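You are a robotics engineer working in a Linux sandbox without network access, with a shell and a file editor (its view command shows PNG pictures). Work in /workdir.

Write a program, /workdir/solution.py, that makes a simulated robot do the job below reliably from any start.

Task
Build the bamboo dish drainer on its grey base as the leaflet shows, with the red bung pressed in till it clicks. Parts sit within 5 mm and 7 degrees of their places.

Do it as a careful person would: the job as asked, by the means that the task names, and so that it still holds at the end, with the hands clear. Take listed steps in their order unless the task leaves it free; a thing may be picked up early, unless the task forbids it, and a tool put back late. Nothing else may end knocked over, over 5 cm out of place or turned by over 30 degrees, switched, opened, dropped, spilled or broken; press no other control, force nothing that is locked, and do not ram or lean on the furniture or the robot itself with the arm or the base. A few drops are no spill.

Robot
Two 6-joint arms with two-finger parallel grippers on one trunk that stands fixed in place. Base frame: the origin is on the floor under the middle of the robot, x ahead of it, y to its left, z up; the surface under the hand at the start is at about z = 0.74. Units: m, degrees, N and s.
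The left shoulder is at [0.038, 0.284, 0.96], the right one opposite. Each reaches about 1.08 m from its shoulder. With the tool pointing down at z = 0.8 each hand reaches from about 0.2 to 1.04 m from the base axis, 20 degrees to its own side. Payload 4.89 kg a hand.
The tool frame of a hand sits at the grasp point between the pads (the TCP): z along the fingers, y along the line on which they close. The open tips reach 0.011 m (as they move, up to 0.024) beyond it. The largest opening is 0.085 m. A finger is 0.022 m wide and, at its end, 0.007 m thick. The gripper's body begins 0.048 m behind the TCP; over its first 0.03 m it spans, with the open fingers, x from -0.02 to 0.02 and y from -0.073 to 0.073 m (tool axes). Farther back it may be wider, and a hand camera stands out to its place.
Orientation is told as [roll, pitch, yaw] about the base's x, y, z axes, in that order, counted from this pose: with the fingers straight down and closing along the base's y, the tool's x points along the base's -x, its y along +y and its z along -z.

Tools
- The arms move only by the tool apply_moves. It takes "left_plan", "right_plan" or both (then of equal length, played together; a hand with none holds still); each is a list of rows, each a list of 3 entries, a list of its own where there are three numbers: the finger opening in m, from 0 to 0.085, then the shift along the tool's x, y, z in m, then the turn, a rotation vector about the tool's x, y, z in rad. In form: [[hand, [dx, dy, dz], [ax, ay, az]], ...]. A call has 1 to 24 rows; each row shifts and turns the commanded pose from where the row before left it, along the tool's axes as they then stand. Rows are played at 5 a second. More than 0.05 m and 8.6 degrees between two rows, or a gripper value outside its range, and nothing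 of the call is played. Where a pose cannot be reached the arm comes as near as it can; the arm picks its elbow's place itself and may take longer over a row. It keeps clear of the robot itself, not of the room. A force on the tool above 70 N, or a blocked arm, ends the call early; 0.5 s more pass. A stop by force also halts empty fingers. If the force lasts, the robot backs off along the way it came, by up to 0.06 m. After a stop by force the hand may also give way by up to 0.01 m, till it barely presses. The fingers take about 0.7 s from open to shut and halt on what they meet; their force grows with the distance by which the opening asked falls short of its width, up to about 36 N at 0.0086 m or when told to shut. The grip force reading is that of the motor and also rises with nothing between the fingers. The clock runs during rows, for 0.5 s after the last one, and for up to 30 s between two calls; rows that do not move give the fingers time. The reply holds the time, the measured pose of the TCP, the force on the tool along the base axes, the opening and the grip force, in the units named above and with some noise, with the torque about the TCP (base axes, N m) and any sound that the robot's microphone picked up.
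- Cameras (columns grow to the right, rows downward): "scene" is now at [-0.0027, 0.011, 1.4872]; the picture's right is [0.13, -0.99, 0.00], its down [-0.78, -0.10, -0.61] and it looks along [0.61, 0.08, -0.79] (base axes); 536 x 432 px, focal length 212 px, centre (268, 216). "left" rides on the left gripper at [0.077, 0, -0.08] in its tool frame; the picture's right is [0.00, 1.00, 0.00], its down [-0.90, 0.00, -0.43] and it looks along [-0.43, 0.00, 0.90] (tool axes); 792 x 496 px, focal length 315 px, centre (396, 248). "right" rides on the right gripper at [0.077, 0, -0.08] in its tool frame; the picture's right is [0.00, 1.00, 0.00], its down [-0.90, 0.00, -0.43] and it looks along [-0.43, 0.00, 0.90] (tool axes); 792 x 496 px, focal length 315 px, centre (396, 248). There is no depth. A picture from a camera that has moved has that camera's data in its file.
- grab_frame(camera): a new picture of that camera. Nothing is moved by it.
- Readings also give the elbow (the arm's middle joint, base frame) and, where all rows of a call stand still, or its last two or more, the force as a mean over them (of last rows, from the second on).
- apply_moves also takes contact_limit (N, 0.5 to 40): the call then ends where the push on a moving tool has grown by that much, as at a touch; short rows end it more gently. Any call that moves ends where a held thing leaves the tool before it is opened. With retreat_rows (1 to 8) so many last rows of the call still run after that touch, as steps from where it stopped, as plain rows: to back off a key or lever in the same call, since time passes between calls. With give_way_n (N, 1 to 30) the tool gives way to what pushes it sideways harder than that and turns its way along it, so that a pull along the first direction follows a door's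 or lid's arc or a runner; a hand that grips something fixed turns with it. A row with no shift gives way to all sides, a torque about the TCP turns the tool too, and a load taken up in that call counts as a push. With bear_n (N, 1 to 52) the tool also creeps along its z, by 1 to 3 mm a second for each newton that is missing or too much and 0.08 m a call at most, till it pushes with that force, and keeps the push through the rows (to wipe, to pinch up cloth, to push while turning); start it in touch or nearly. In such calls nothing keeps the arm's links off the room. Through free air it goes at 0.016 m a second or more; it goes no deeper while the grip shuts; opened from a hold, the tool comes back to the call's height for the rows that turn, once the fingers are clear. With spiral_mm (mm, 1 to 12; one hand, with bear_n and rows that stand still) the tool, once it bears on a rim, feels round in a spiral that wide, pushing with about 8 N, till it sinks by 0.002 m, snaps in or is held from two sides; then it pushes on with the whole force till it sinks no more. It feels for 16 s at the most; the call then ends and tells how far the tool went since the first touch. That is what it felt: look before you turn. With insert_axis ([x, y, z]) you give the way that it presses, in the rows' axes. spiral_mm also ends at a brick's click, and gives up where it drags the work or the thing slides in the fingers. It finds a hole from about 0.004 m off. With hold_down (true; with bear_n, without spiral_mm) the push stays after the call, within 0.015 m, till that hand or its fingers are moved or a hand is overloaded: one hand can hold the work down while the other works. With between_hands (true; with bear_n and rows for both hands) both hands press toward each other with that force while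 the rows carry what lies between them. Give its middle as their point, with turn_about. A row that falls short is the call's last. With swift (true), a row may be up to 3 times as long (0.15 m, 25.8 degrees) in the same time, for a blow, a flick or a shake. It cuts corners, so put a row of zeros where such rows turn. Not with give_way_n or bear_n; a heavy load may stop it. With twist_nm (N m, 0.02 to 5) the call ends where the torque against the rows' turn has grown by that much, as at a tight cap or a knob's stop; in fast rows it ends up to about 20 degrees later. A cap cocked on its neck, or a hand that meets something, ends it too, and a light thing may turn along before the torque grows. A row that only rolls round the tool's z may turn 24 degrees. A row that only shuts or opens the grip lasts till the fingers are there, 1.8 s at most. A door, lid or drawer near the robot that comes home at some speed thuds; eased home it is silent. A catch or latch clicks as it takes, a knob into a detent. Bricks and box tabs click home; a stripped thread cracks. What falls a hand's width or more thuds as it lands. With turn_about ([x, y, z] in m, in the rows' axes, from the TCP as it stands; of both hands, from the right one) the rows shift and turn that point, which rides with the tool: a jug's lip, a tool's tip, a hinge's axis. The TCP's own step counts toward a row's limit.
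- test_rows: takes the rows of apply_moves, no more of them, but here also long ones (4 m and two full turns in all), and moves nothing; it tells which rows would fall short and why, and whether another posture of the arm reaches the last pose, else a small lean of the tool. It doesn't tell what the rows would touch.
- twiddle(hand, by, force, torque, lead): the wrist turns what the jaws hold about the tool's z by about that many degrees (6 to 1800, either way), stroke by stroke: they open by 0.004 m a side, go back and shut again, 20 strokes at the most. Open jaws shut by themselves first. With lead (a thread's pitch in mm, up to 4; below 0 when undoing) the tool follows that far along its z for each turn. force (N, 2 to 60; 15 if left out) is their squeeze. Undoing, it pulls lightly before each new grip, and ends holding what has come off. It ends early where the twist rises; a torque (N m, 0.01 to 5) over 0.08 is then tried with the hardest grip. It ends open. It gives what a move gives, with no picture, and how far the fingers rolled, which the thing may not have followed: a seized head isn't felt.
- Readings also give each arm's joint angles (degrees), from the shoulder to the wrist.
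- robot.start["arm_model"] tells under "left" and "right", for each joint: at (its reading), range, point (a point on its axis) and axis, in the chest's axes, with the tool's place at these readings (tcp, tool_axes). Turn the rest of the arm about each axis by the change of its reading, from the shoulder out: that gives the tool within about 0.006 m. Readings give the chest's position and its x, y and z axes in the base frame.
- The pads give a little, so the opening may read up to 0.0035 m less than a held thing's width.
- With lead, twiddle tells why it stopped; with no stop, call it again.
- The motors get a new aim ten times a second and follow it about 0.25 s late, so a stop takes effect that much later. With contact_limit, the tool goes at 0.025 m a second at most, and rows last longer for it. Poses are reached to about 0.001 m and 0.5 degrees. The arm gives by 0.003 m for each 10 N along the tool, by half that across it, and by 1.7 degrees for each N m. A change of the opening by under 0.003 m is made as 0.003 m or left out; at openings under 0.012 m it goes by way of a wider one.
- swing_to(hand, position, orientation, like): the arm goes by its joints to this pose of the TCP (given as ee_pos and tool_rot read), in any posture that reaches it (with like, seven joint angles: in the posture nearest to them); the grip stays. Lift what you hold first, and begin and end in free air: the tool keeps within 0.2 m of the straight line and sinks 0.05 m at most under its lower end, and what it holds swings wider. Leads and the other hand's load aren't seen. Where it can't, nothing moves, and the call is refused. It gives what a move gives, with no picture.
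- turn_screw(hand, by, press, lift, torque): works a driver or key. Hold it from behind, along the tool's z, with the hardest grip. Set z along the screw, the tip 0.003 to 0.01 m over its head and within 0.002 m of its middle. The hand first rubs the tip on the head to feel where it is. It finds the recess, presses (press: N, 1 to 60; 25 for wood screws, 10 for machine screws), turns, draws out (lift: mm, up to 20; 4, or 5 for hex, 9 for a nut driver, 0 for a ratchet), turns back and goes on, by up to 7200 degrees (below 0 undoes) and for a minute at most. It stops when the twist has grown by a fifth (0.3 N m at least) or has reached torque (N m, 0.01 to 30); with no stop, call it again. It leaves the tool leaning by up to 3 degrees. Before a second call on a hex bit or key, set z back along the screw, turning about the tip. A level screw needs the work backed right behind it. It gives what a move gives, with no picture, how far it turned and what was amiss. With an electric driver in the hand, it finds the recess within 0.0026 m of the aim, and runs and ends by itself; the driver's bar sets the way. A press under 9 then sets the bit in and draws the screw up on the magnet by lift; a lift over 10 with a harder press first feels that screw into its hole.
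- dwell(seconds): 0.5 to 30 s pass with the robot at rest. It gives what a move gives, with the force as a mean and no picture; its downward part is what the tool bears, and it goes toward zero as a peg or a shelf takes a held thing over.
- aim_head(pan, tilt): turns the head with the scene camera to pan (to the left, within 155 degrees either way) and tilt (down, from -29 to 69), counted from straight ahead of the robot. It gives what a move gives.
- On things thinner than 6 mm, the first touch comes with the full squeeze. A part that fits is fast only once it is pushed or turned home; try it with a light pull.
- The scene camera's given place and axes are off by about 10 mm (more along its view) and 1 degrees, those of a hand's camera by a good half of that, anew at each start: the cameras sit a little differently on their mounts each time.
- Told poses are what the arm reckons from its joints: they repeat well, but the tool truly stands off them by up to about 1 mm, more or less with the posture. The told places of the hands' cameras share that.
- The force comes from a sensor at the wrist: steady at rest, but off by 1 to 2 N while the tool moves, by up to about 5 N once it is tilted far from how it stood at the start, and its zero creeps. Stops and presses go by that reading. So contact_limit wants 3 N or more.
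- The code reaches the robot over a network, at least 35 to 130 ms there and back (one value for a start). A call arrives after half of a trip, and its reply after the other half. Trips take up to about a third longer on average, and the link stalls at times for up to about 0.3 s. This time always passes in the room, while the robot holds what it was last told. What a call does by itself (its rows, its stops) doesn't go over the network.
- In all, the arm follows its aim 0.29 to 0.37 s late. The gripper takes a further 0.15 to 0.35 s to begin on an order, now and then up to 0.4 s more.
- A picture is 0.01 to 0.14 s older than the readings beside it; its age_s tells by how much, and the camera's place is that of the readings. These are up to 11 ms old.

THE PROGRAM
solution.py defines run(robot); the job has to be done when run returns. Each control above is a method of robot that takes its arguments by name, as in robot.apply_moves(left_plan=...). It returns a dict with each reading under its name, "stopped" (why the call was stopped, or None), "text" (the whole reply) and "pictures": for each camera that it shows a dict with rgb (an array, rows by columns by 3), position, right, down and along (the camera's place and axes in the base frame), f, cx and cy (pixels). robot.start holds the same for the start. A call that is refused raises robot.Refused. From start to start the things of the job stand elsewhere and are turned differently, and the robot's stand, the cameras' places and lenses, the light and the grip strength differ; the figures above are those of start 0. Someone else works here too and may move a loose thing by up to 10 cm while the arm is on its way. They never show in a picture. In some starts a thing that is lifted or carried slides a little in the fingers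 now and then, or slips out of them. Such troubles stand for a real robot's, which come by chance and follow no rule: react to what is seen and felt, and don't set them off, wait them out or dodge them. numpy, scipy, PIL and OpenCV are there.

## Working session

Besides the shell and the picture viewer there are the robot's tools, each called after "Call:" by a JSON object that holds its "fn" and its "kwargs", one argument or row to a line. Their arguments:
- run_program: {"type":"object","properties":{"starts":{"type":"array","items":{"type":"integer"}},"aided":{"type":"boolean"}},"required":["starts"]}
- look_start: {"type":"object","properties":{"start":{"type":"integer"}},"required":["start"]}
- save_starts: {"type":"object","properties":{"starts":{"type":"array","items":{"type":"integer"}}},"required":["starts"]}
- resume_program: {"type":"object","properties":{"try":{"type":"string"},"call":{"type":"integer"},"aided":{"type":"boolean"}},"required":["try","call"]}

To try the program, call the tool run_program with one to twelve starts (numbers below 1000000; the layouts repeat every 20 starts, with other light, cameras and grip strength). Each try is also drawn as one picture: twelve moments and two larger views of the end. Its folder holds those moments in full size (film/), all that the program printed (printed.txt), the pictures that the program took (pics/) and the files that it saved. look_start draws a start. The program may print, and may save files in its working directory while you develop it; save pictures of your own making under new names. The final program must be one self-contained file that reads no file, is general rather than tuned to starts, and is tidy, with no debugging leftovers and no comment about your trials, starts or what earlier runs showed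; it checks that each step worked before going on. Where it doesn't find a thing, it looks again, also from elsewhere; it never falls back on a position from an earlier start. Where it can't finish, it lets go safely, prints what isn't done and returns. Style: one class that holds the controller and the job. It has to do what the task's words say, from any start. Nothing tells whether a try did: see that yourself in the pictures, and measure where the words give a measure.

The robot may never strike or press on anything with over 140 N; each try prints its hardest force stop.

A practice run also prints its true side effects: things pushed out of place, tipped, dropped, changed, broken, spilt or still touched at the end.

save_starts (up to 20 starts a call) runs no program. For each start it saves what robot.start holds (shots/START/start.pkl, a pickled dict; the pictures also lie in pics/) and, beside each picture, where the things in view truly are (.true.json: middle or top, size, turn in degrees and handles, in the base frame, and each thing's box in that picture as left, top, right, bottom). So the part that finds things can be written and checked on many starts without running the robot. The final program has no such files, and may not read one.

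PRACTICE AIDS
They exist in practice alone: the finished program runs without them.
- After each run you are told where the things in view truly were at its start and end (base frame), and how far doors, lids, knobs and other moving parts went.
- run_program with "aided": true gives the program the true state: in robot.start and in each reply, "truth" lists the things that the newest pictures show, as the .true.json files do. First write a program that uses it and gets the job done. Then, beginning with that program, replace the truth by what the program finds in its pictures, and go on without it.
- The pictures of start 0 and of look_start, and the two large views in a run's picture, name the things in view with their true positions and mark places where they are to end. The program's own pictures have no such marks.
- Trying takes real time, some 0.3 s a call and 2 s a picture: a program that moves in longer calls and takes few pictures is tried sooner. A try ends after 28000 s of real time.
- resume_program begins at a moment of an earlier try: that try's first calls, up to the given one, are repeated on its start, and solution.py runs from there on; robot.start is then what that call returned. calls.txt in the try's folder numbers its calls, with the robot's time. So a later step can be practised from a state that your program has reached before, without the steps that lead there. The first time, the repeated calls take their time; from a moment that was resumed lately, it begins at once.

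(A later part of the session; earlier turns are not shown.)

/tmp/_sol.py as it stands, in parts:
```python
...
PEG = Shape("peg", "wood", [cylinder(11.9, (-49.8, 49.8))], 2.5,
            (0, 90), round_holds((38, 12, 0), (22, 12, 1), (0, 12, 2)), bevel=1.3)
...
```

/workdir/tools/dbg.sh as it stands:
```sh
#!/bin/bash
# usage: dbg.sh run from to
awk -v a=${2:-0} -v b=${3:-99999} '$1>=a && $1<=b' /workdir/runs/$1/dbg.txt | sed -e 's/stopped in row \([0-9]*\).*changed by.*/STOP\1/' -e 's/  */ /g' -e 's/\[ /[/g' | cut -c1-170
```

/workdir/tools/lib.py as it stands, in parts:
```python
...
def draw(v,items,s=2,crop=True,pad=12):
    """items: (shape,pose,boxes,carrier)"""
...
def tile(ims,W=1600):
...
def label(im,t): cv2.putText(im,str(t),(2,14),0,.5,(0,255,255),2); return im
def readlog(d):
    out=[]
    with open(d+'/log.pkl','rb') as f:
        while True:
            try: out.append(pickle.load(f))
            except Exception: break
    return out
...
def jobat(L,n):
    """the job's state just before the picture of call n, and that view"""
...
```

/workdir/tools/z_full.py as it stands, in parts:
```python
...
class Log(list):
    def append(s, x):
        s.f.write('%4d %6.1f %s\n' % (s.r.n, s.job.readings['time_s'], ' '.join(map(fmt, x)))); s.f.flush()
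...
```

```bash
cd /workdir; grep "plan\|TROUBLE" runs/012_start13/dbg.txt | tail -24 | sed 's/  */ /g' | cut -c1-150; n=$(grep "plan near peg 1" runs/012_start13/dbg.txt | head -1 | awk '{print $1}'); tools/dbg.sh 012_start13 $((n)) $((n+22)) | cut -c1-130
```

```text
 98 239.9 plan far peg 2 right c1.9 w12 open [26, 26] at [ 651.16 -196.11 798.32] | lean 15 roll -3 | lean 15 roll 27
 111 266.3 plan far peg 3 right c0.6 w12 open [26, 26] at [ 653.59 -246.16 798.32] | lean 15 roll -4 | lean 15 roll 29
 123 291.2 plan far peg 4 right c0.6 w12 open [26, 26] at [ 655.99 -296.23 798.32] | lean 15 roll -4 | lean 15 roll 31
 134 315.4 plan far peg 5 right c0.6 w12 open [26, 26] at [ 696.59 -144.09 798.32] | lean 15 roll -0 | lean 15 roll 33
 145 337.4 plan near peg 1 right c0.6 w12 open [26, 26] at [ 699.13 -193.88 798.32] | lean 15 roll 6 | lean 15 roll -25
 183 420.4 TROUBLE the near peg 1 doesn't go in
 191 433.1 plan near peg 1 right c0.7 w12 open [0, 26] at [ 3.63 0.3 59.27] | lean 4 roll 74 | lean 21 roll -10
 222 503.4 TROUBLE the near peg 1 doesn't go in
 230 516.3 plan STAGE peg right c13.9 w12 open [0, 26] at [ 5.9 0.39 55.95] | lean 4 roll 59 | lean 59 roll -38
 237 534.2 plan near peg 1 right c1.0 w12 open [26, 26] at [ 701.63 -243.91 798.32] | lean 15 roll 47 | lean 15 roll 54
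 250 562.5 TROUBLE the near peg 1 doesn't sit in its place
 258 581.0 plan near peg 2 right c1.6 w12 open [26, 26] at [ 704.12 -294.06 798.32] | lean 15 roll 3 | lean 15 roll 24
 274 614.4 plan near peg 3 right c0.0 w12 open [26, 26] at [ 747.06 -191.66 798.32] | lean 0 roll 42 | lean 0 roll 10
 286 640.1 plan near peg 4 right c0.0 w12 open [26, 26] at [ 749.57 -241.6 798.32] | lean 0 roll 41 | lean 0 roll 26
 297 665.6 plan STAGE peg right c12.9 w12 open [26, 26] at [ 576.23 -223.85 753.48] | lean 0 roll -78 | lean 0 roll -78
 309 694.9 plan STAGE peg right c13.1 w12 open [26, 26] at [ 574.73 -219.86 754.37] | lean 0 roll -77 | lean 0 roll -77
 320 717.2 plan STAGE peg right c12.5 w12 open [26, 26] at [ 574.32 -219.4 754.39] | lean 0 roll -78 | lean 0 roll 64
 331 743.1 plan STAGE peg right c13.2 w12 open [26, 26] at [ 574.69 -219.45 754.42] | lean 0 roll 65 | lean 0 roll -79
 342 767.9 plan STAGE peg left c14.2 w12 open [26, 26] at [ 574.52 -218.77 754.35] | lean 0 roll -32 | lean 0 roll -25
 355 801.6 plan STAGE peg left c13.2 w12 open [26, 26] at [612.01 395.37 753.98] | lean 0 roll -25 | lean 0 roll 101
 366 825.4 plan STAGE peg left c13.1 w12 open [26, 26] at [592.28 426.95 753.96] | lean 0 roll 100 | lean 0 roll -71
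 378 851.2 plan STAGE peg left c12.9 w12 open [26, 26] at [593.73 427.46 754.13] | lean 0 roll 101 | lean 0 roll -32
 391 883.3 plan STAGE peg right c14.8 w12 open [26, 26] at [ 575.25 -219.8 754.28] | lean 0 roll -78 | lean 0 roll -93
 403 911.1 plan STAGE peg left c14.9 w12 open [26, 26] at [ 584.5 -219.47 754.35] | lean 0 roll -47 | lean 12 roll -60
 145 337.4 review peg 0.85 0.77 96 [0.25 -0.16 -0. 0.36 -0.15 -0. ]
 145 337.4 plan near peg 1 right c0.6 w12 open [26, 26] at [699.13 -193.88 798.32] | lean 15 roll 6 | lean 15 roll -25
 147 341.7 review peg 0.96 0.87 97 [0.35 -1.12 0.08 0.23 -0.06 0. ]
 152 351.2 grip peg 0.75 0.54 81 [-4.23 -0.01 1.06 -0.12 5.43 0.05]
 152 351.2 review base 0.87 0.55 588 [-0.18 0.26 0. -0. 0. -0.03]
 152 351.2 review rail 0.99 0.96 440 [0.33 0.48 0.19 -0.04 -0.02 -0.04]
 154 353.0 grip peg 0.68 0.53 85 [-1.93 -0.02 7.38 0.01 -0.06 -0. ]
 154 353.0 review base 0.93 0.84 564 [0.63 0.08 0. -0. 0. 0.06]
 154 353.0 review rail 1.00 0.96 452 [-0.12 0.01 0.15 -0.06 -0.03 -0.08]
 156 354.7 grip peg 0.70 0.65 84 [0.03 0.01 0.09 -0.01 0.16 0. ]
 156 354.7 review base 0.93 0.68 581 [0.13 -0.02 0. -0. 0. -0.07]
 156 354.7 review rail 1.00 0.96 447 [-0.09 -0.02 -0.08 -0.01 -0.02 0.06]
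 156 354.7 aim [0. 0. 0.]
 157 358.8 press 7 [0.21 0.54 9.56 0.2 -0.17 0.09] [1.5, 0.4, 1.0] STOP13
 158 361.2 press 10 [0.11 0.64 9.46 0.2 -0.17 0.09] [1.7, 0.4, 1.8] STOP9
 160 364.2 grip peg 0.57 0.55 85 [-0.03 0.05 0.1 0.1 0.1 -0.04]
 160 364.2 review base 0.93 0.85 694 [-0.12 0.1 0. -0. 0. -0.01]
 160 364.2 review rail 1.00 0.96 459 [0.06 0.04 0. 0.05 0.01 0.02]
 160 364.2 aim [0. -0.25 0. ]
 161 369.3 press 7 [-0.02 -0.61 9.31 0.07 -0.1 0.06] [1.2, 0.3, 1.7] STOP13
 162 371.9 press 10 [-0.12 -0.51 9.31 0.07 -0.1 0.06] [1.2, 0.5, 2.3] STOP9
 164 373.9 grip peg 0.71 0.69 83 [-0.02 0.02 0.1 -0.06 0.18 0.02]
 164 373.9 review base 0.90 0.58 563 [-0.16 -0.09 0. -0. 0. 0.01]
 164 373.9 review rail 0.99 0.95 438 [-0.01 0.08 -0.01 -0.03 -0.01 -0.05]
 164 373.9 aim [0.5 -0.25 0. ]
 165 377.7 press 7 [0.73 -0.27 9.37 0.09 0.09 0.04] [0.9, 0.5, 1.6] STOP13
 166 380.1 press 10 [0.63 -0.27 9.37 0.09 0.09 0.04] [1.5, 0.7, 1.9] STOP9
```

```bash
cd /workdir; cat > /tmp/g.py <<'E'
exec(open('/workdir/tools/lib.py').read())
ims=[]
for r,ns in (('012_start13',(141,152,154,156,160,164)),('012_start18',(151,163,165,171))):
    L=readlog('runs/'+r)
    for n in ns:
        while L[n][0]!='grab_frame' or not L[n][2]['snap']['held']: n-=1
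        job,v=jobat(L,n); p=job.held.pose
        print(r,n,p[:3,3]*1000,p[:3,2])
        im=draw(v,[(PEG,p,v.hand_boxes,v.tool)],s=4,pad=22); k=700/im.shape[0]
        ims.append(label(np.ascontiguousarray(cv2.resize(im,None,fx=k,fy=k,interpolation=cv2.INTER_AREA)),'%s:%d'%(r[9:],n)))
cv2.imwrite('v/b.png',tile(ims,1700))
E
python3 /tmp/g.py
```

```text
012_start13 141 [ 9.72  0.   50.34] [-0.26  0.   -0.97]
012_start13 152 [ 9.85  0.   50.17] [-0.26  0.   -0.97]
012_start13 154 [ 5.62 -0.01 51.23] [-0.35 -0.   -0.94]
012_start13 156 [ 3.69 -0.03 58.61] [-0.35 -0.   -0.94]
012_start13 160 [ 3.71 -0.03 58.7 ] [-0.35 -0.   -0.94]
012_start13 164 [ 3.68  0.02 58.8 ] [-0.35 -0.   -0.94]
012_start18 151 [ 0.14  0.   51.66] [-0.  0. -1.]
012_start18 163 [ 0.03  0.   51.75] [-0.  0. -1.]
012_start18 165 [-1.94  0.17 53.45] [-0.03 -0.   -1.  ]
012_start18 171 [-2.08  0.2  53.55] [-0.02 -0.   -1.  ]
```

View /workdir/v/b.png

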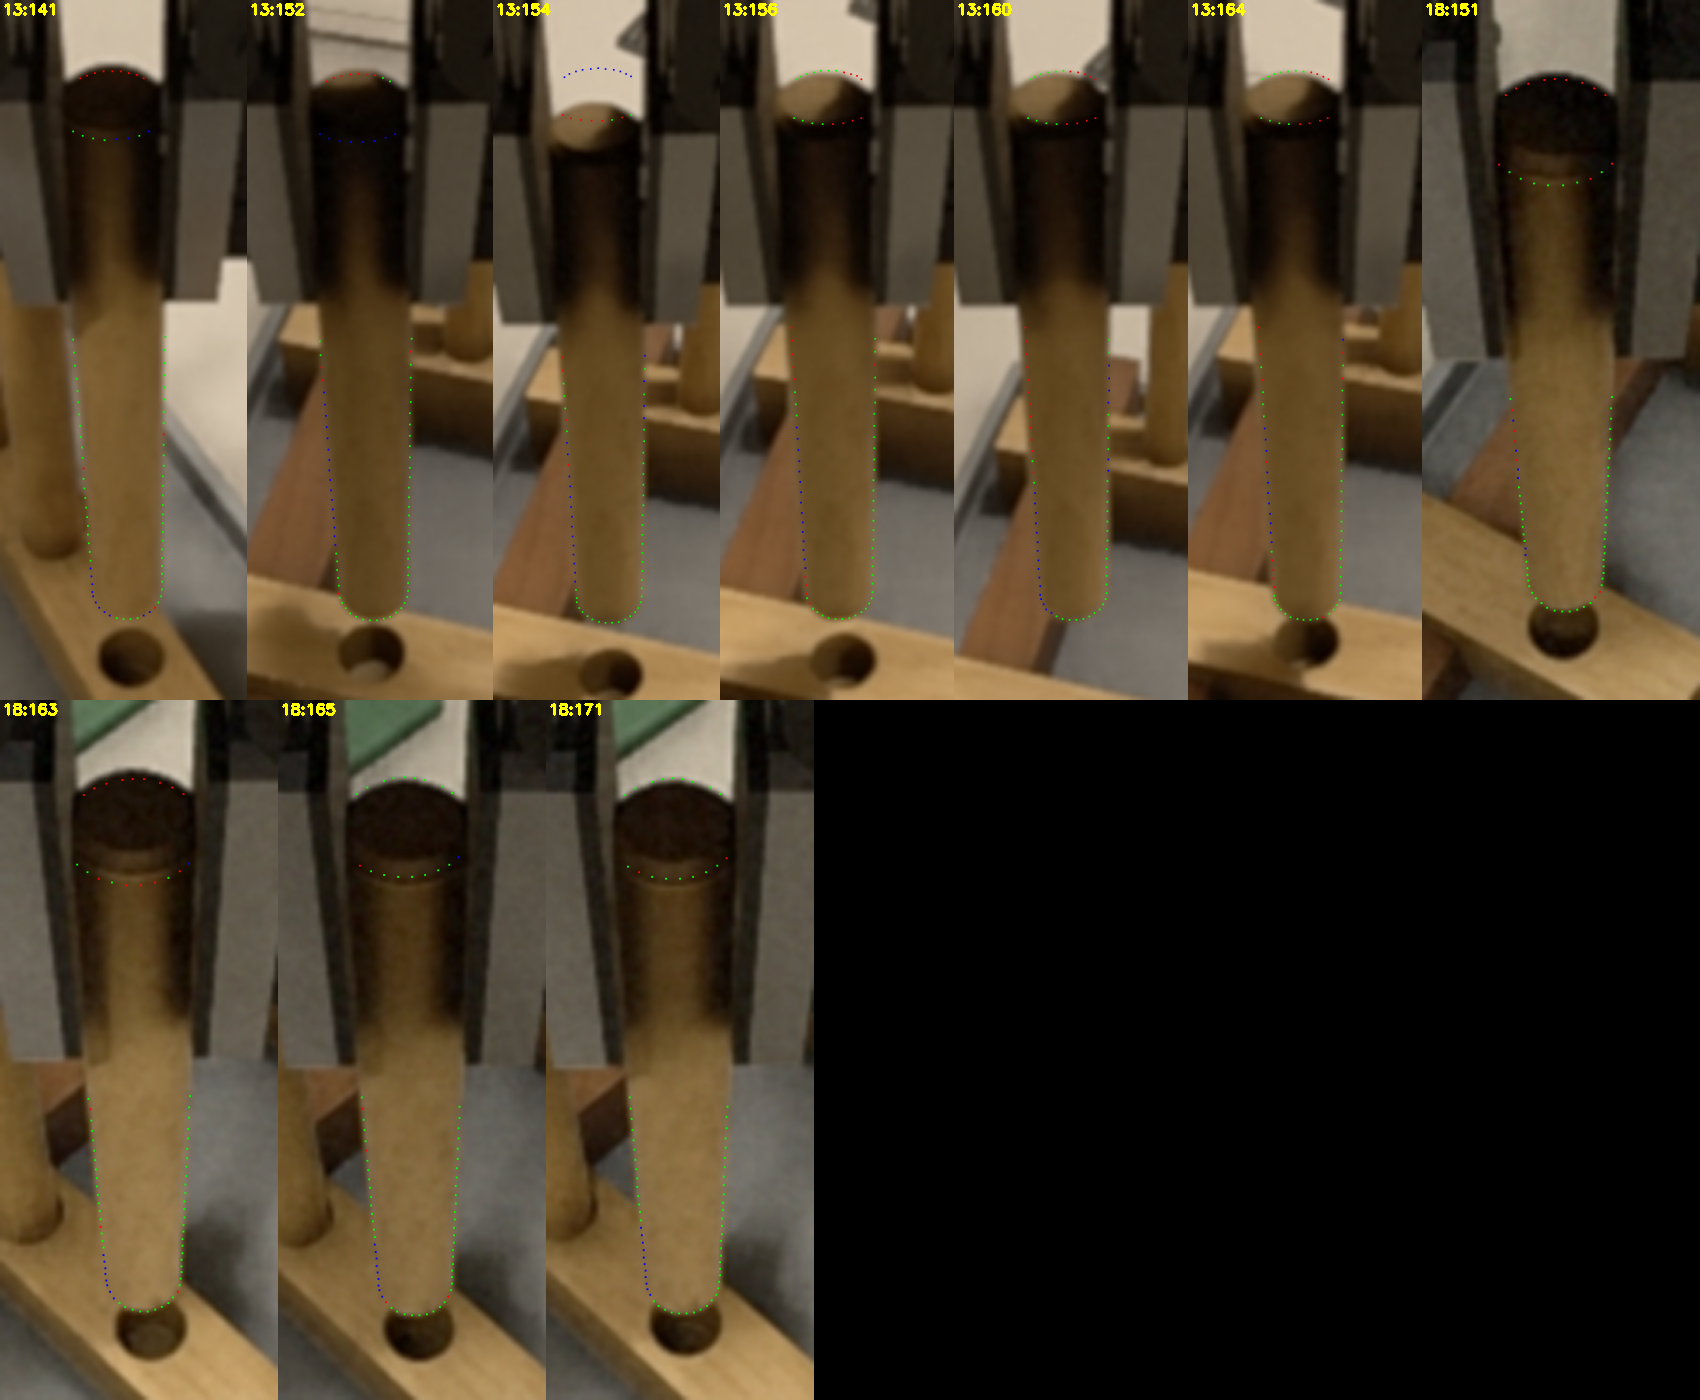

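```bash
cd /workdir; cat > /tmp/st.py <<'E'
import glob,re,numpy as np
for d in sorted(glob.glob('runs/01[012]_*')):
    out=[]
    for l in open(d+'/dbg.txt'):
        w=l.split()
        if len(w)>3 and w[2]=='grip':
            v=np.array(l[l.index('[')+1:l.index(']')].split(),float)
            if abs(v[:3]).max()>1.5 or abs(v[3:]).max()>1.5: out.append('   %s %s %s %s'%(w[0],w[3],w[4],v))
        if 'left the fingers' in l or 'no longer' in l or 'missed' in l: out.append('   '+l.strip())
    if out: print(d); print('\n'.join(out[:7]))
E
python3 /tmp/st.py; n=$(grep "plan near rail" runs/012_start10/dbg.txt | head -1 | awk '{print $1}'); tools/dbg.sh 012_start10 $((n-12)) $((n+22)) | cut -c1-130; grep "plan\|TROUBLE" runs/012_start10/dbg.txt | sed -n 4,16p | sed 's/  */ /g' | cut -c1-150
```

```text
runs/010_start19
   98 peg 0.89 [ 0.85 -0.01 -1.82  0.04 -1.71 -0.01]
runs/010_start2
   117 peg 0.82 [ 1.57  0.03 -0.78 -0.08  3.    0.03]
runs/010_start4
   36 bung 0.76 [-1.52 -0.02  3.6  -0.02 -0.34  0.  ]
runs/010_start5
   122 peg 0.86 [ 1.36 -0.12 -2.1   0.05 -1.44 -0.01]
   134 peg 0.86 [ 0.74  0.2  -1.7  -0.19 -1.79  0.04]
runs/011_start0
   49 bung 0.93 [-2.21  0.03  3.08  0.   -0.1   0.  ]
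   65 foot 0.88 [ 0.04  0.    2.99  0.02 -0.09  0.17]
   76 foot 0.72 [0.26 0.06 5.16 0.01 0.32 0.15]
   129  283.7 TROUBLE the foot has left the fingers
   192 peg 0.75 [ 1.33  0.18 -1.64 -0.01 -1.09  0.  ]
   313  655.3 TROUBLE the cup is no longer where it was
runs/011_start1
   49 bung 0.79 [-1.79 -0.    1.78  0.02 -1.46 -0.01]
runs/011_start12
   36 bung 0.60 [-0.67 -0.03  0.36  0.    1.95 -0.02]
   72  179.8 TROUBLE the foot has left the fingers
   134 peg 0.88 [ 1.29 -0.04 -2.19  0.11 -2.63 -0.02]
   148 peg 0.85 [ 1.54  0.15 -1.11 -0.01 -2.43  0.  ]
   162 peg 0.91 [ 0.62  0.05 -1.28 -0.   -2.28  0.  ]
   188 peg 0.84 [ 1.2   0.07 -1.82 -0.02 -2.28  0.  ]
   202 peg 0.89 [ 0.84  0.15 -2.06 -0.13 -3.09  0.03]
runs/011_start14
   115  274.8 TROUBLE the fingers have missed the peg
runs/011_start17
   182 peg 0.66 [ 1.71  0.07 -1.91 -0.08 -0.77  0.02]
runs/011_start6
   105 peg 0.79 [ 1.9   0.12 -1.93 -0.1  -0.66  0.03]
   122 peg 0.91 [ 0.83  0.1  -1.52 -0.06 -1.58  0.01]
runs/012_start10
   83 rail 1.00 [-0.78  0.04  3.22 -0.   -0.35 -0.05]
   105 rail 1.00 [ 0.17  0.02 -0.21  0.01  1.52 -0.01]
   263 peg 0.83 [-1.61  0.03  3.46  0.01  0.87 -0.  ]
runs/012_start13
   152 peg 0.75 [-4.23 -0.01  1.06 -0.12  5.43  0.05]
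   154 peg 0.68 [-1.93 -0.02  7.38  0.01 -0.06 -0.  ]
   193 peg 0.64 [ 1.26  0.05 -1.93  0.02 -1.69 -0.01]
   266 peg 0.81 [ 1.52 -0.01 -2.78 -0.07 -1.48  0.02]
runs/012_start16
   56  142.1 TROUBLE the foot is no longer where it was
runs/012_start18
   106 peg 0.87 [ 0.86  0.01 -2.17  0.03 -1.46 -0.01]
   163 peg 0.88 [-1.97  0.17  1.7  -0.    1.53  0.  ]
runs/012_start8
   78  193.5 TROUBLE the rail is no longer where it was
   184 peg 0.78 [-2.34 -0.17 -7.54 -0.01  1.    0.  ]
   191 peg 0.89 [ 0.86  0.04  6.62  0.08 -4.1   0.  ]
 65 153.4 review foot 0.96 0.87 250 [0.02 0.35 0.08 -0.22 0.1 -0.09]
 65 153.4 plan far rail left c0.1 w20 open [34, 34] at [549.81 472.7 760.77] | lean 0 roll -22 | lean 0 roll -72
 67 161.6 review rail 1.00 1.00 349 [-0.27 -1. 0.06 0.01 0.22 -0.04]
 72 171.5 grip rail 1.00 1.00 239 [-0.74 0.02 0.45 0. -0.19 -0.07]
 72 171.5 review base 0.70 0.04 395 [-0.07 -0.29 -0. -0. -0. 0.09]
 72 171.5 review foot 0.86 0.73 53 [0.63 1.22 -0.25 -0.02 -0.19 -0.09]
 72 171.5 aim [0. 0. 0.]
 73 176.1 press 7 [0.32 -0.57 -0.43 0.11 -0.09 0.03] [0.3, 0.9, 1.0] STOP15
 76 179.2 review rail 1.00 1.00 347 [0.09 0.61 -0.39 0.26 0.01 0.1 ]
 76 179.2 plan near rail left c0.1 w20 open [34, 34] at [550.01 420.78 760.77] | lean 0 roll -16 | lean 0 roll -69
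 78 184.1 review rail 1.00 1.00 348 [-0.48 -1.12 0.03 0.01 0.23 0.01]
 83 193.9 grip rail 1.00 1.00 243 [-0.78 0.04 3.22 -0. -0.35 -0.05]
 83 193.9 review base 0.79 0.37 398 [-0.44 2.04 -0. -0. 0. -0.13]
 83 193.9 aim [0. 0. 0.]
 84 197.3 press 7 [-0.11 -0.23 9.79 0.05 0.11 0.23] [0.4, 0.7, 1.1] STOP11
 85 199.5 press 10 [0.09 -0.33 9.79 -0.05 0.11 0.23] [0.4, 0.9, 1.4] STOP8
 87 202.2 grip rail 1.00 1.00 243 [-0.37 -0. 0.53 -0.01 -0.2 -0.01]
 87 202.2 review base 0.84 0.51 424 [0.04 -0.3 -0. -0. -0. 0.01]
 87 202.2 review foot 1.00 1.00 84 [-0.71 -1.93 0.16 0.05 0.13 -0.19]
 87 202.2 aim [0. 0.5 0. ]
 88 206.7 press 7 [0.01 -0.01 9.05 -0.25 -0.1 -0.07] [0.2, 1.0, 1.1] STOP12
 89 208.9 press 10 [0.01 -0.31 8.85 -0.15 0. -0.07] [0.2, 0.2, 0.6] STOP8
 91 210.6 grip rail 1.00 0.98 243 [0.09 0. -0.14 -0.01 0.1 0.01]
 91 210.6 review base 0.74 0.64 387 [-0.16 0.61 -0. -0. 0. -0.02]
 91 210.6 aim [0. 0.75 0. ]
 92 213.9 press 7 [0.16 1.01 9.39 -0.05 -0.1 -0.06] [0.8, 1.0, 0.3] STOP12
 93 216.1 press 10 [0.26 0.91 9.39 -0.05 -0.1 -0.06] [0.8, 1.2, 0.9] STOP8
 95 218.4 grip rail 1.00 0.98 243 [-0.04 0.01 0.06 -0. -0.07 -0.03]
 95 218.4 review base 0.84 0.76 407 [0.27 1.37 -0. -0. 0. -0.01]
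 95 218.4 review foot 1.00 1.00 98 [-0.42 -1.84 -0.18 0.01 -0.09 -0.08]
 95 218.4 aim [-0.75 0.25 0. ]
 96 222.3 press 7 [-0.6 0.51 9.23 -0.12 -0.11 -0.14] [0.2, 0.7, 0.9] STOP12
 97 224.5 press 10 [-0.5 0.31 9.23 -0.12 -0.11 -0.14] [0.4, 0.8, 1.0] STOP8
 65 153.4 plan far rail left c0.1 w20 open [34, 34] at [549.81 472.7 760.77] | lean 0 roll -22 | lean 0 roll -72
 76 179.2 plan near rail left c0.1 w20 open [34, 34] at [550.01 420.78 760.77] | lean 0 roll -16 | lean 0 roll -69
 110 245.8 TROUBLE the near rail doesn't go in
 118 256.8 plan near rail left c0.1 w20 open [0, 34] at [-0.81 0.06 26.26] | lean 5 roll 76 | lean 1 roll -70
 145 313.2 TROUBLE the near rail doesn't go in
 153 324.1 plan STAGE rail left c2.3 w20 open [0, 34] at [-0.79 0.04 26.21] | lean 5 roll 63 | lean 1 roll -60
 159 340.1 plan near rail left c1.3 w20 open [34, 34] at [404.18 64.01 752.12] | lean 0 roll -60 | lean 0 roll -69
 193 407.1 TROUBLE the near rail doesn't go in
 201 418.1 plan near rail left c1.1 w20 open [0, 34] at [-1.03 0.01 22.21] | lean 5 roll 94 | lean 1 roll 111
 207 429.1 plan far peg 1 right c1.0 w12 open [26, 26] at [ 521.9 -195.73 798.07] | lean 0 roll -2 | lean 0 roll -7
 219 454.6 plan far peg 2 right c0.0 w12 open [26, 26] at [ 523.58 -245.88 798.07] | lean 0 roll -1 | lean 0 roll 10
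 232 479.6 plan far peg 3 right c0.0 w12 open [26, 26] at [ 525.45 -295.93 798.07] | lean 0 roll 4 | lean 0 roll 12
 245 505.6 plan far peg 4 right c0.0 w12 open [26, 26] at [ 527.44 -346.01 798.07] | lean 0 roll -4 | lean 0 roll 14
```

```bash
cd /workdir && ls && wc -l src/* tools/* && cat src/a_core.py src/b_things.py
```

```text
pics
runs
shots
solution.py
src
start0
tools
v
   278 src/a_core.py
    88 src/b_things.py
   153 src/c_hand.py
   276 src/d_sight.py
   398 src/e_job.py
   196 src/f_plan.py
   209 src/g_work.py
   419 tools/a_core_old.py
    44 tools/ba.py
    45 tools/ba2.py
    43 tools/base.py
     9 tools/calls.py
    18 tools/cams.py
    18 tools/d1.py
    53 tools/d2.py
     3 tools/dbg.sh
    76 tools/dims.py
     5 tools/ed.py
    67 tools/exp1.py
  1525 tools/good_010.py
  1583 tools/good_011.py
    66 tools/lib.py
     6 tools/m1.py
    13 tools/m2.py
    10 tools/m3.py
    11 tools/m4.py
    24 tools/meas.py
     2 tools/mk.sh
    10 tools/ov.py
     7 tools/pk2png.py
    10 tools/pp.py
    25 tools/rv.py
    22 tools/sheet.py
    19 tools/t_disc.py
    22 tools/t_plan.py
    24 tools/t_survey.py
    21 tools/z_dev.py
    21 tools/z_full.py
     7 tools/z_survey.py
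    19 tools/zoom.py
  5845 total
"""Builds the bamboo dish drainer: bung, feet, rails, pegs, posts and cup, in the leaflet's order.

The hand cameras are calibrated on the tray and on their own fingers. Parts are found by colour,
fitted edge by edge to models, gripped where a height map leaves room, and set in by touch.
Shapes are given in mm; all else is in m and rad. Poses are 4 x 4 matrices.
"""
import collections
import contextlib
import functools
import itertools
from types import SimpleNamespace

import cv2
import numpy as np
from scipy.linalg import eigvalsh
from scipy.spatial import cKDTree
from scipy.spatial.transform import Rotation

MM = 1e-3
DEG = np.pi / 180
EX, EY, EZ = np.eye(3)
CORNERS = np.array(list(itertools.product((-1.0, 1.0), repeat=3)))
HANDS = ("left", "right")
TOOL_DOWN = np.diag([-1.0, 1.0, -1.0])
FULL_OPEN = 0.085
BENCH_HEIGHT = 0.74
AMPLE_ROOM = 0.02
RANDOM = np.random.default_rng(0)


# ---------------------------------------------------------------- geometry

def unit(v):
    return v / (np.linalg.norm(v, axis=-1, keepdims=True) + 1e-12)


def dot(a, b):
    return np.einsum("...i,...i", a, b)


def turn(vector):
    return Rotation.from_rotvec(vector).as_matrix()


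def turn_vector(rot):
    return Rotation.from_matrix(rot).as_rotvec()


def turn_between(a, b):
    """The least turn that takes the unit vector a to b."""
    axis = np.cross(a, b)
    sine = np.linalg.norm(axis)
    if sine < 1e-9:
        axis = np.cross(a, EX if abs(a[0]) < 0.9 else EY)
    return turn(unit(axis) * np.arctan2(sine, a @ b))


def angle_between(a, b):
    return np.arccos(np.clip(dot(a, b), -1, 1))


def wrap(angle):
    return (angle + np.pi) % (2 * np.pi) - np.pi


def make_pose(rot=np.eye(3), pos=(0, 0, 0)):
    """One pose, or a stack of them from stacked turns and positions."""
    pose = np.zeros(np.broadcast_shapes(np.shape(rot)[:-2], np.shape(pos)[:-1]) + (4, 4))
    pose[..., :3, :3], pose[..., :3, 3], pose[..., 3, 3] = rot, pos, 1
    return pose


invert = np.linalg.inv


def carry_points(pose, points):
    offset = pose[:3, 3] if pose.ndim == 2 else pose[:, None, :3, 3]
    return np.asarray(points) @ pose[..., :3, :3].swapaxes(-1, -2) + offset


def shifted(pose, offset):
    return make_pose(pose[..., :3, :3], pose[..., :3, 3] + offset)


def nudged(pose, offset):
    """The pose, shifted and turned in place along and about the outer axes."""
    return make_pose(turn(offset[..., 3:]) @ pose[:3, :3], pose[:3, 3] + offset[..., :3])


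def twist_pose(twist):
    return make_pose(turn(twist[3:]), twist[:3])


def pose_offset(pose, origin):
    return np.r_[pose[:3, 3] - origin[:3, 3], turn_vector(pose[:3, :3] @ origin[:3, :3].T)]


def heading(pose):
    return np.arctan2(pose[1, 0], pose[0, 0])


def midpoints(half, spacing):
    count = max(1, round(2 * half / spacing))
    return ((np.arange(count) + 0.5) / count * 2 - 1) * half


def box(x, y, z, adds=True):
    """A box over the ranges x, y and z, added to a shape or cut from it."""
    low, high = np.array([x, y, z], float).T * MM
    return SimpleNamespace(adds=adds, is_round=False, centre=(low + high) / 2, half=abs(high - low) / 2)


def cylinder(diameter, z, at=(0, 0), adds=True, top=None):
    """An upright cylinder over the range z, or a cone that narrows to the diameter top."""
    r = diameter / 2
    solid = box((at[0] - r, at[0] + r), (at[1] - r, at[1] + r), z, adds)
    slope = (diameter - (top or diameter)) / 2 / (z[1] - z[0])
    solid.is_round, solid.radius = True, lambda height: r * MM - slope * (height + solid.half[2])
    return solid


class Shape:
    """A solid of boxes and cylinders, with the points of its edges and of its skin."""

    def __init__(self, name, colour, solids, spacing, rolls=(0,), holds=(), cap=np.inf, bevel=0):
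        """It can rest tipped over by each of rolls (degrees), the first being upright.

        Each of holds is a roll and a yaw that face the hand, the point to grip, the width there and a cost.
        Above the height cap it is white. Its ridges are cut back by bevel.
        """
        self.name, self.colour, self.solids, self.spacing, self.holds = name, colour, solids, spacing * MM, holds
        self.cap, self.bevel = cap * MM, bevel * MM
        self.is_round = solids[0].is_round
        self.tipping_axis = EY if self.is_round else EX
        self.rests = [turn(roll * DEG * self.tipping_axis) for roll in rolls]
        self.twins = make_pose(turn(np.outer(np.arange(0, 360, 15 if self.is_round else 180) * DEG, EZ)))
        if len(solids) == 1 and self.is_round:
            self.twins = np.vstack([self.twins, self.twins @ make_pose(turn(np.pi * EX))])
        self.bounds = [(solid.centre, solid.half) for solid in solids if solid.adds]
        self.low = np.min([centre - half for centre, half in self.bounds], 0)
        self.high = np.max([centre + half for centre, half in self.bounds], 0)
        self.edges = self._find_edges()
        self._skins = {}

    def contains(self, points, grow=0.0):
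        inside = np.zeros(points.shape[:-1], bool)
        for solid in self.solids:
            x, y, z = np.moveaxis(points - solid.centre, -1, 0)
            more = grow if solid.adds else -grow
            if solid.is_round:
                within = x ** 2 + y ** 2 < (solid.radius(z) + more) ** 2
            else:
                within = (abs(x) < solid.half[0] + more) & (abs(y) < solid.half[1] + more)
            within &= abs(z) < solid.half[2] + more
            inside = inside | within if solid.adds else inside & ~within
        return inside

    def _find_edges(self):
        """Edge points, the ways into the two faces that meet there, and whether it is a ridge."""
        found = []
        for solid in self.solids:
            centre, half = solid.centre, solid.half
            if solid.is_round:
                angles = midpoints(np.pi, min(self.spacing / half[0], 0.2))
                radial = np.outer(np.cos(angles), EX) + np.outer(np.sin(angles), EY)
                for z in (-half[2], half[2]):
                    found.append((centre + radial * solid.radius(z) + z * EZ, radial, EZ, not solid.adds))
                continue
            for k, s, t in itertools.product(range(3), (-1, 1), (-1, 1)):
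                along, a, b = np.roll(np.eye(3), -k, axis=0)
                steps = midpoints(half[k], self.spacing)
                found.append((centre + (s * a + t * b) * half + np.outer(steps, along), a, b, False))
        points = np.vstack([f[0] for f in found])
        a, b = (np.vstack([np.broadcast_to(f[k], f[0].shape) for f in found]) for k in (1, 2))
        bore = np.concatenate([np.full(len(f[0]), f[3]) for f in found])
        signs = np.array([(1, 1), (1, -1), (-1, 1), (-1, -1)])
        filled = np.stack([self.contains(points + 0.1 * MM * (s * a + t * b)) for s, t in signs], 1)
        ridge = filled.sum(1) == 1
        keep = ridge | ((filled.sum(1) == 3) & ~(bore & (self.colour == "wood")))
        odd = signs[np.where(ridge, filled.argmax(1), filled.argmin(1))]
        return points[keep], (a * odd[:, :1])[keep], (b * odd[:, 1:])[keep], ridge[keep], bore[keep]

    def skin(self, spacing):
        """Points all over the surface."""
        if spacing not in self._skins:
            found = []
            for solid in self.solids:
                grids = [np.linspace(-h, h, int(2 * h / spacing) + 2) for h in solid.half]
                for k in (2,) if solid.is_round else range(3):
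                    axes = [g[[0, -1]] if i == k else g for i, g in enumerate(grids)]
                    found.append(solid.centre + np.stack(np.meshgrid(*axes), -1).reshape(-1, 3))
                if solid.is_round:
                    angle, z = np.meshgrid(midpoints(np.pi, min(spacing / solid.half[0], 0.8)), grids[2])
                    wall = np.stack([np.cos(angle) * solid.radius(z), np.sin(angle) * solid.radius(z), z], -1)
                    found.append(solid.centre + wall.reshape(-1, 3))
            points = np.vstack(found)
            around = self.contains(points[:, None] + 1e-5 * CORNERS)
            self._skins[spacing] = points[around.any(1) & ~around.all(1)]
        return self._skins[spacing]

    def boxes(self, pose):
        return [(pose @ make_pose(pos=centre), half) for centre, half in self.bounds]

    def aligned(self, target, pose):
        """The target pose, turned within the shape's symmetry to be as like the other pose as can be."""
        twins = target @ self.twins
        nearest = twins[np.einsum("nij,ij->n", twins[:, :3, :3], pose[:3, :3]).argmax()]
        if not self.is_round:
            return nearest
        return make_pose(turn_between(pose[:3, 2], nearest[:3, 2]) @ pose[:3, :3], nearest[:3, 3])

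    def on_ground(self, rot):
        """Its pose when it is turned so and touches level ground at height zero."""
        return make_pose(rot, -(self.skin(0.002) @ rot[2]).min() * EZ)

    def probes(self, rest):
        """Points inside it and just beside it when it rests so."""
        points = self.skin(0.004) @ rest.T
        low, high = points.min(0), points.max(0)
        margin = 0.008 + 0.04 * (high - low).min(where=(True, True, False), initial=1)
        cloud = RANDOM.uniform(low - margin * (EX + EY), high + margin * (EX + EY), (6000, 3)) @ rest
        near = [np.any([(abs(cloud - centre) < half + grow).all(1) for centre, half in self.bounds], 0)
                for grow in (-MM, 0.4 * margin, margin)]
        white = cloud[:, 2] > self.cap
        return cloud[near[0] & ~white][:60], cloud[near[2] & (white | ~near[1])][:80]

    def outline(self, eye, up):
        """The edges seen from eye: points, directions, the side with more of a cue, and that cue.

        The cue is 0 for none, 1 for brightness and 2 for a warm colour. Level faces are taken to
        be brighter than upright ones. The grey tray's outer wall mirrors the bench, so only its top counts.
        """
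        points, a, b, ridge, bore = self.edges
        sight = unit(eye - points)
        outward = np.where(ridge, -1.0, 1.0)[:, None]
        normal_a, normal_b = outward * b, outward * a
        sees_a, sees_b = dot(normal_a, sight) > 0.02, dot(normal_b, sight) > 0.02
        crease = (dot(normal_a, sight) > 0.15) & (dot(normal_b, sight) > 0.15)
        contour = ridge & (sees_a != sees_b)
        lit_a, lit_b = normal_a @ up, normal_b @ up
        inward = np.where(sees_a[:, None], a, b)
        side = np.where(crease[:, None], np.where((lit_a > lit_b)[:, None], a, b), inward)
        cue = np.where(crease, abs(lit_a - lit_b) > 0.5, 0)
        if self.colour in ("red", "wood"):
            cue = np.where(contour, np.where(bore, 1, 2), cue * (self.colour == "wood"))
        elif self.colour == "grey":
            upright = np.where(sees_a, lit_a, lit_b) < 0.5
            side = np.where((contour & upright)[:, None], -side, side)
            contour &= upright | (bore & (dot(a, sight) > 0))
            outer = (abs(points) > self.high - MM)[:, :2].any(1)
            crease = np.where(outer, points[:, 2] > self.high[2] - 0.1 * MM, crease)
            contour &= ~outer
            side = np.where(outer[:, None], -(a + b) * (1, 1, 0), side)
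            cue = np.where(outer, 2, np.where(contour, 1, cue))
        else:
            cue = 0 * cue
        keep = crease | contour
        sheer = contour & (abs(dot(a, sight)) > abs(dot(b, sight)))
        points = points + self.bevel * np.where(sheer[:, None], a, b) * (points[:, 2:] < self.cap)
        found = [(points[keep], np.cross(a, b)[keep], side[keep], cue[keep])]
        for solid in self.solids:
            x, y, z = eye - solid.centre
            if not (solid.adds and solid.is_round) or np.hypot(x, y) < 1.5 * abs(solid.radius(z)):
                continue
            heights = midpoints(solid.half[2], self.spacing)[:, None]
            for sign in (-1, 1):
                angle = np.arctan2(y, x) + sign * np.arccos(solid.radius(z) / np.hypot(x, y))
                radial = np.array([np.cos(angle), np.sin(angle), 0])
                line = solid.centre + radial * solid.radius(heights) + heights * EZ
                line = line[self.contains(line - 0.1 * MM * radial) & ~self.contains(line + 0.1 * MM * radial)]
                ones = np.ones((len(line), 1))
                cue = {"grey": 1, "steel": 0}.get(self.colour, 2)
                found.append((line, ones * EZ, ones * radial * (1 if cue == 1 else -1), np.full(len(line), cue)))
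        points, along, side, cue = (np.concatenate(column) for column in zip(*found))
        steps = 0.8 * MM * 1.35 ** np.arange(17)
        rays = points[:, None] + unit(eye - points)[:, None] * steps[:, None]
        seen = ~self.contains(rays, -0.1 * MM - self.bevel).any(1) & (points[:, 2] < self.cap + 8 * MM)
        return points[seen], along[seen], side[seen], np.where(points[:, 2] < self.cap, cue, 0)[seen]


# ---------------------------------------------------------------- the things on the bench

FOOT_YS, RAIL_XS, RAIL_Y = (140, -70), (42, -42), 35
HOLES = (80, 48, 16, -16, -48, -80)
RING, SOCKET = (29.8, -130.7), (-49.9, -132.8)


def bar_holds(width, height, offsets):
    """Grips just under each long face of a bar, at these distances from its middle."""
    faces = ((0, (0, height / 2 - 4), width), (180, (0, 4 - height / 2), width),
             (90, (4 - width / 2, 0), height), (-90, (width / 2 - 4, 0), height))
    return [(roll, 0, (x, *point), across, abs(x) / 25) for roll, point, across in faces for x in offsets]


def round_holds(*spots):
    """Grips across the axis of a round shape, each at a height, with the width there and a cost."""
    return [(0, 0, (0, 0, z), width, cost) for z, width, cost in spots]


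TRAY = Shape("base", "grey", [
    box((-89.7, 89.7), (-174.6, 174.6), (0, 15.5)), box((-85, 85), (-170, 170), (6, 15.5), False),
    *(box((s * 59.2, s * 76.7), (y + t * 10, y + t * 13.2), (6, 14))
      for y in FOOT_YS for s in (-1, 1) for t in (-1, 1)),
    cylinder(63.6, (6, 15.4), RING), cylinder(57.6, (6, 15.4), RING, False),
    cylinder(25.4, (6, 14.5), SOCKET), cylinder(18.5, (6, 14.5), SOCKET, False)], 2.5)
MAT = Shape("mat", "green", [box((-137, 137), (-114.5, 114.5), (0, 7.5))], 4)
RACK = Shape("rack", "green", [
    box((-137, 137), (-114.5, 114.5), (0, 7.5)),
    *(box((x - 13, x + 13), (-94.5, 94.5), (7.5, 23.5)) for x in (10, 58, 106))], 4)
BUNG = Shape("bung", "red", [
    cylinder(16.2, (-8, -7), top=17.6), cylinder(17.6, (-7, 0)), cylinder(25.7, (0, 3.2)),
    cylinder(13.4, (3.2, 16.9)), cylinder(13.4, (16.9, 18.2), top=11.1)], 1.2,
    (0, 65, 113, 180), round_holds((10.5, 13.6, 0), (1.5, 25.7, 3)))
FOOT = Shape("foot", "wood", [
    box((-83.7, 83.7), (-8.9, 8.9), (-12, 12)),
    *(box((x - 10.5, x + 10.5), (-8.9, 8.9), (2, 12), False) for x in RAIL_XS)], 2,
    (0, 90, 180), bar_holds(18, 24, (0, -18, 18)) + [(0, 90, (0, y, 8.5), 63, 3) for y in (-5, 0, 5)])
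RAIL = Shape("rail", "wood", [
    box((-124.6, 124.6), (-10, 10), (-13, 13)),
    *(box((y - RAIL_Y - 9.5, y - RAIL_Y + 9.5), (-10, 10), (-13, -4), False) for y in FOOT_YS),
    *(cylinder(12.8, (-3, 13), (x, 0), False) for x in HOLES)], 2,
    (0, 90, 180), bar_holds(20, 26, (0, -32, 32, -75, 75)))
PEG = Shape("peg", "wood", [cylinder(11.9, (-49.8, 49.8))], 2.5,
            (0, 90), round_holds((38, 12, 0), (22, 12, 1), (0, 12, 2)), bevel=1.3)
POST = Shape("post", "wood", [cylinder(11.9, (-74.5, 50.5)), cylinder(17, (50.5, 74.5))], 2.5,
             (0, 89), round_holds((63, 17, 0), (28, 12, 1), (-10, 12, 2)), cap=50, bevel=1.3)
CUP = Shape("cup", "steel", [cylinder(55.5, (-47.5, 47.5)), cylinder(53.5, (-45.5, 47.5), adds=False)], 2.5,
            (0, 90), round_holds((36, 55.5, 0), (10, 55.5, 1), (-36, 55.5, 3)))
STOCK = {TRAY: 1, RACK: 1, MAT: 1, RAIL: 2, FOOT: 2, POST: 2, PEG: 10, CUP: 1, BUNG: 1}
FLAT = {TRAY: 6 * MM, RACK: 8.5 * MM, MAT: 8 * MM}
JOINTS = {RAIL: (FOOT, np.outer(RAIL_XS, EX) * MM), PEG: (RAIL, np.outer(HOLES, EX) * MM)}
JOINTS[POST] = JOINTS[PEG]


def freedom(shape):
    """How readily a resting shape shifts and turns, along and about x, y and z."""
    tilt = 0.01 if shape in FLAT else 4 if shape.is_round else 1
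    return np.array([1, 1, min(tilt, 1), tilt, tilt, 1])


def make_place(name, shape, pos, depth, yaw=0):
    """Where a part belongs in the tray's frame, and how deep it sinks in there."""
    return SimpleNamespace(name=name, shape=shape, depth=depth * MM,
                           pose=make_pose(turn(yaw * DEG * EZ), np.multiply(pos, MM)))


SIDES = tuple(zip(("far", "near"), RAIL_XS))
PLACES = [
    make_place("bung", BUNG, (*SOCKET, 14.5), 8),
    *(make_place(f"foot {k + 1}", FOOT, (0, y, 18), 9.5) for k, y in enumerate(FOOT_YS)),
    *(make_place(f"{side} rail", RAIL, (x, RAIL_Y, 23), 11, 90) for side, x in SIDES),
    *(make_place(f"{side} peg {k + 1}", PEG, (x, RAIL_Y + y, 69.8), 16)
      for side, x in SIDES for k, y in enumerate(HOLES[:-1])),
    *(make_place(f"{side} post", POST, (x, RAIL_Y + HOLES[-1], 94.5), 16) for side, x in SIDES),
    make_place("cup", CUP, (*RING, 53.5), 9.5)]
ACROSS_FEET = make_pose(turn(90 * DEG * EZ), np.array([0, RAIL_Y, 30]) * MM)

# The work keeps to this stretch of the bench (tray's frame). The fence stands for the leaflet behind it,
# the wall on its left and the filter unit on the next bench.
AREA_X, AREA_Y = (-0.235, 0.17), (-0.6, 0.6)
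ARM_LIMIT = 0.549
FENCE = np.vstack([
    [(0.17 + 0.3 * z, y, z) for y in np.arange(-0.32, 0.3, 0.01) for z in np.arange(0, 0.29, 0.01)],
    [(x, 0.615, z) for x in np.arange(-0.3, 0.4, 0.015) for z in np.arange(0, 0.5, 0.015)],
    [(x + 0.15 * z, y - min(0.15 * z, 0.035), z) for z in np.arange(0, 0.52, 0.015) for d in np.arange(0, 0.2, 0.015)
     for x, y in ((0.07 + d, -0.65), (0.07, -0.65 - d))]])
```

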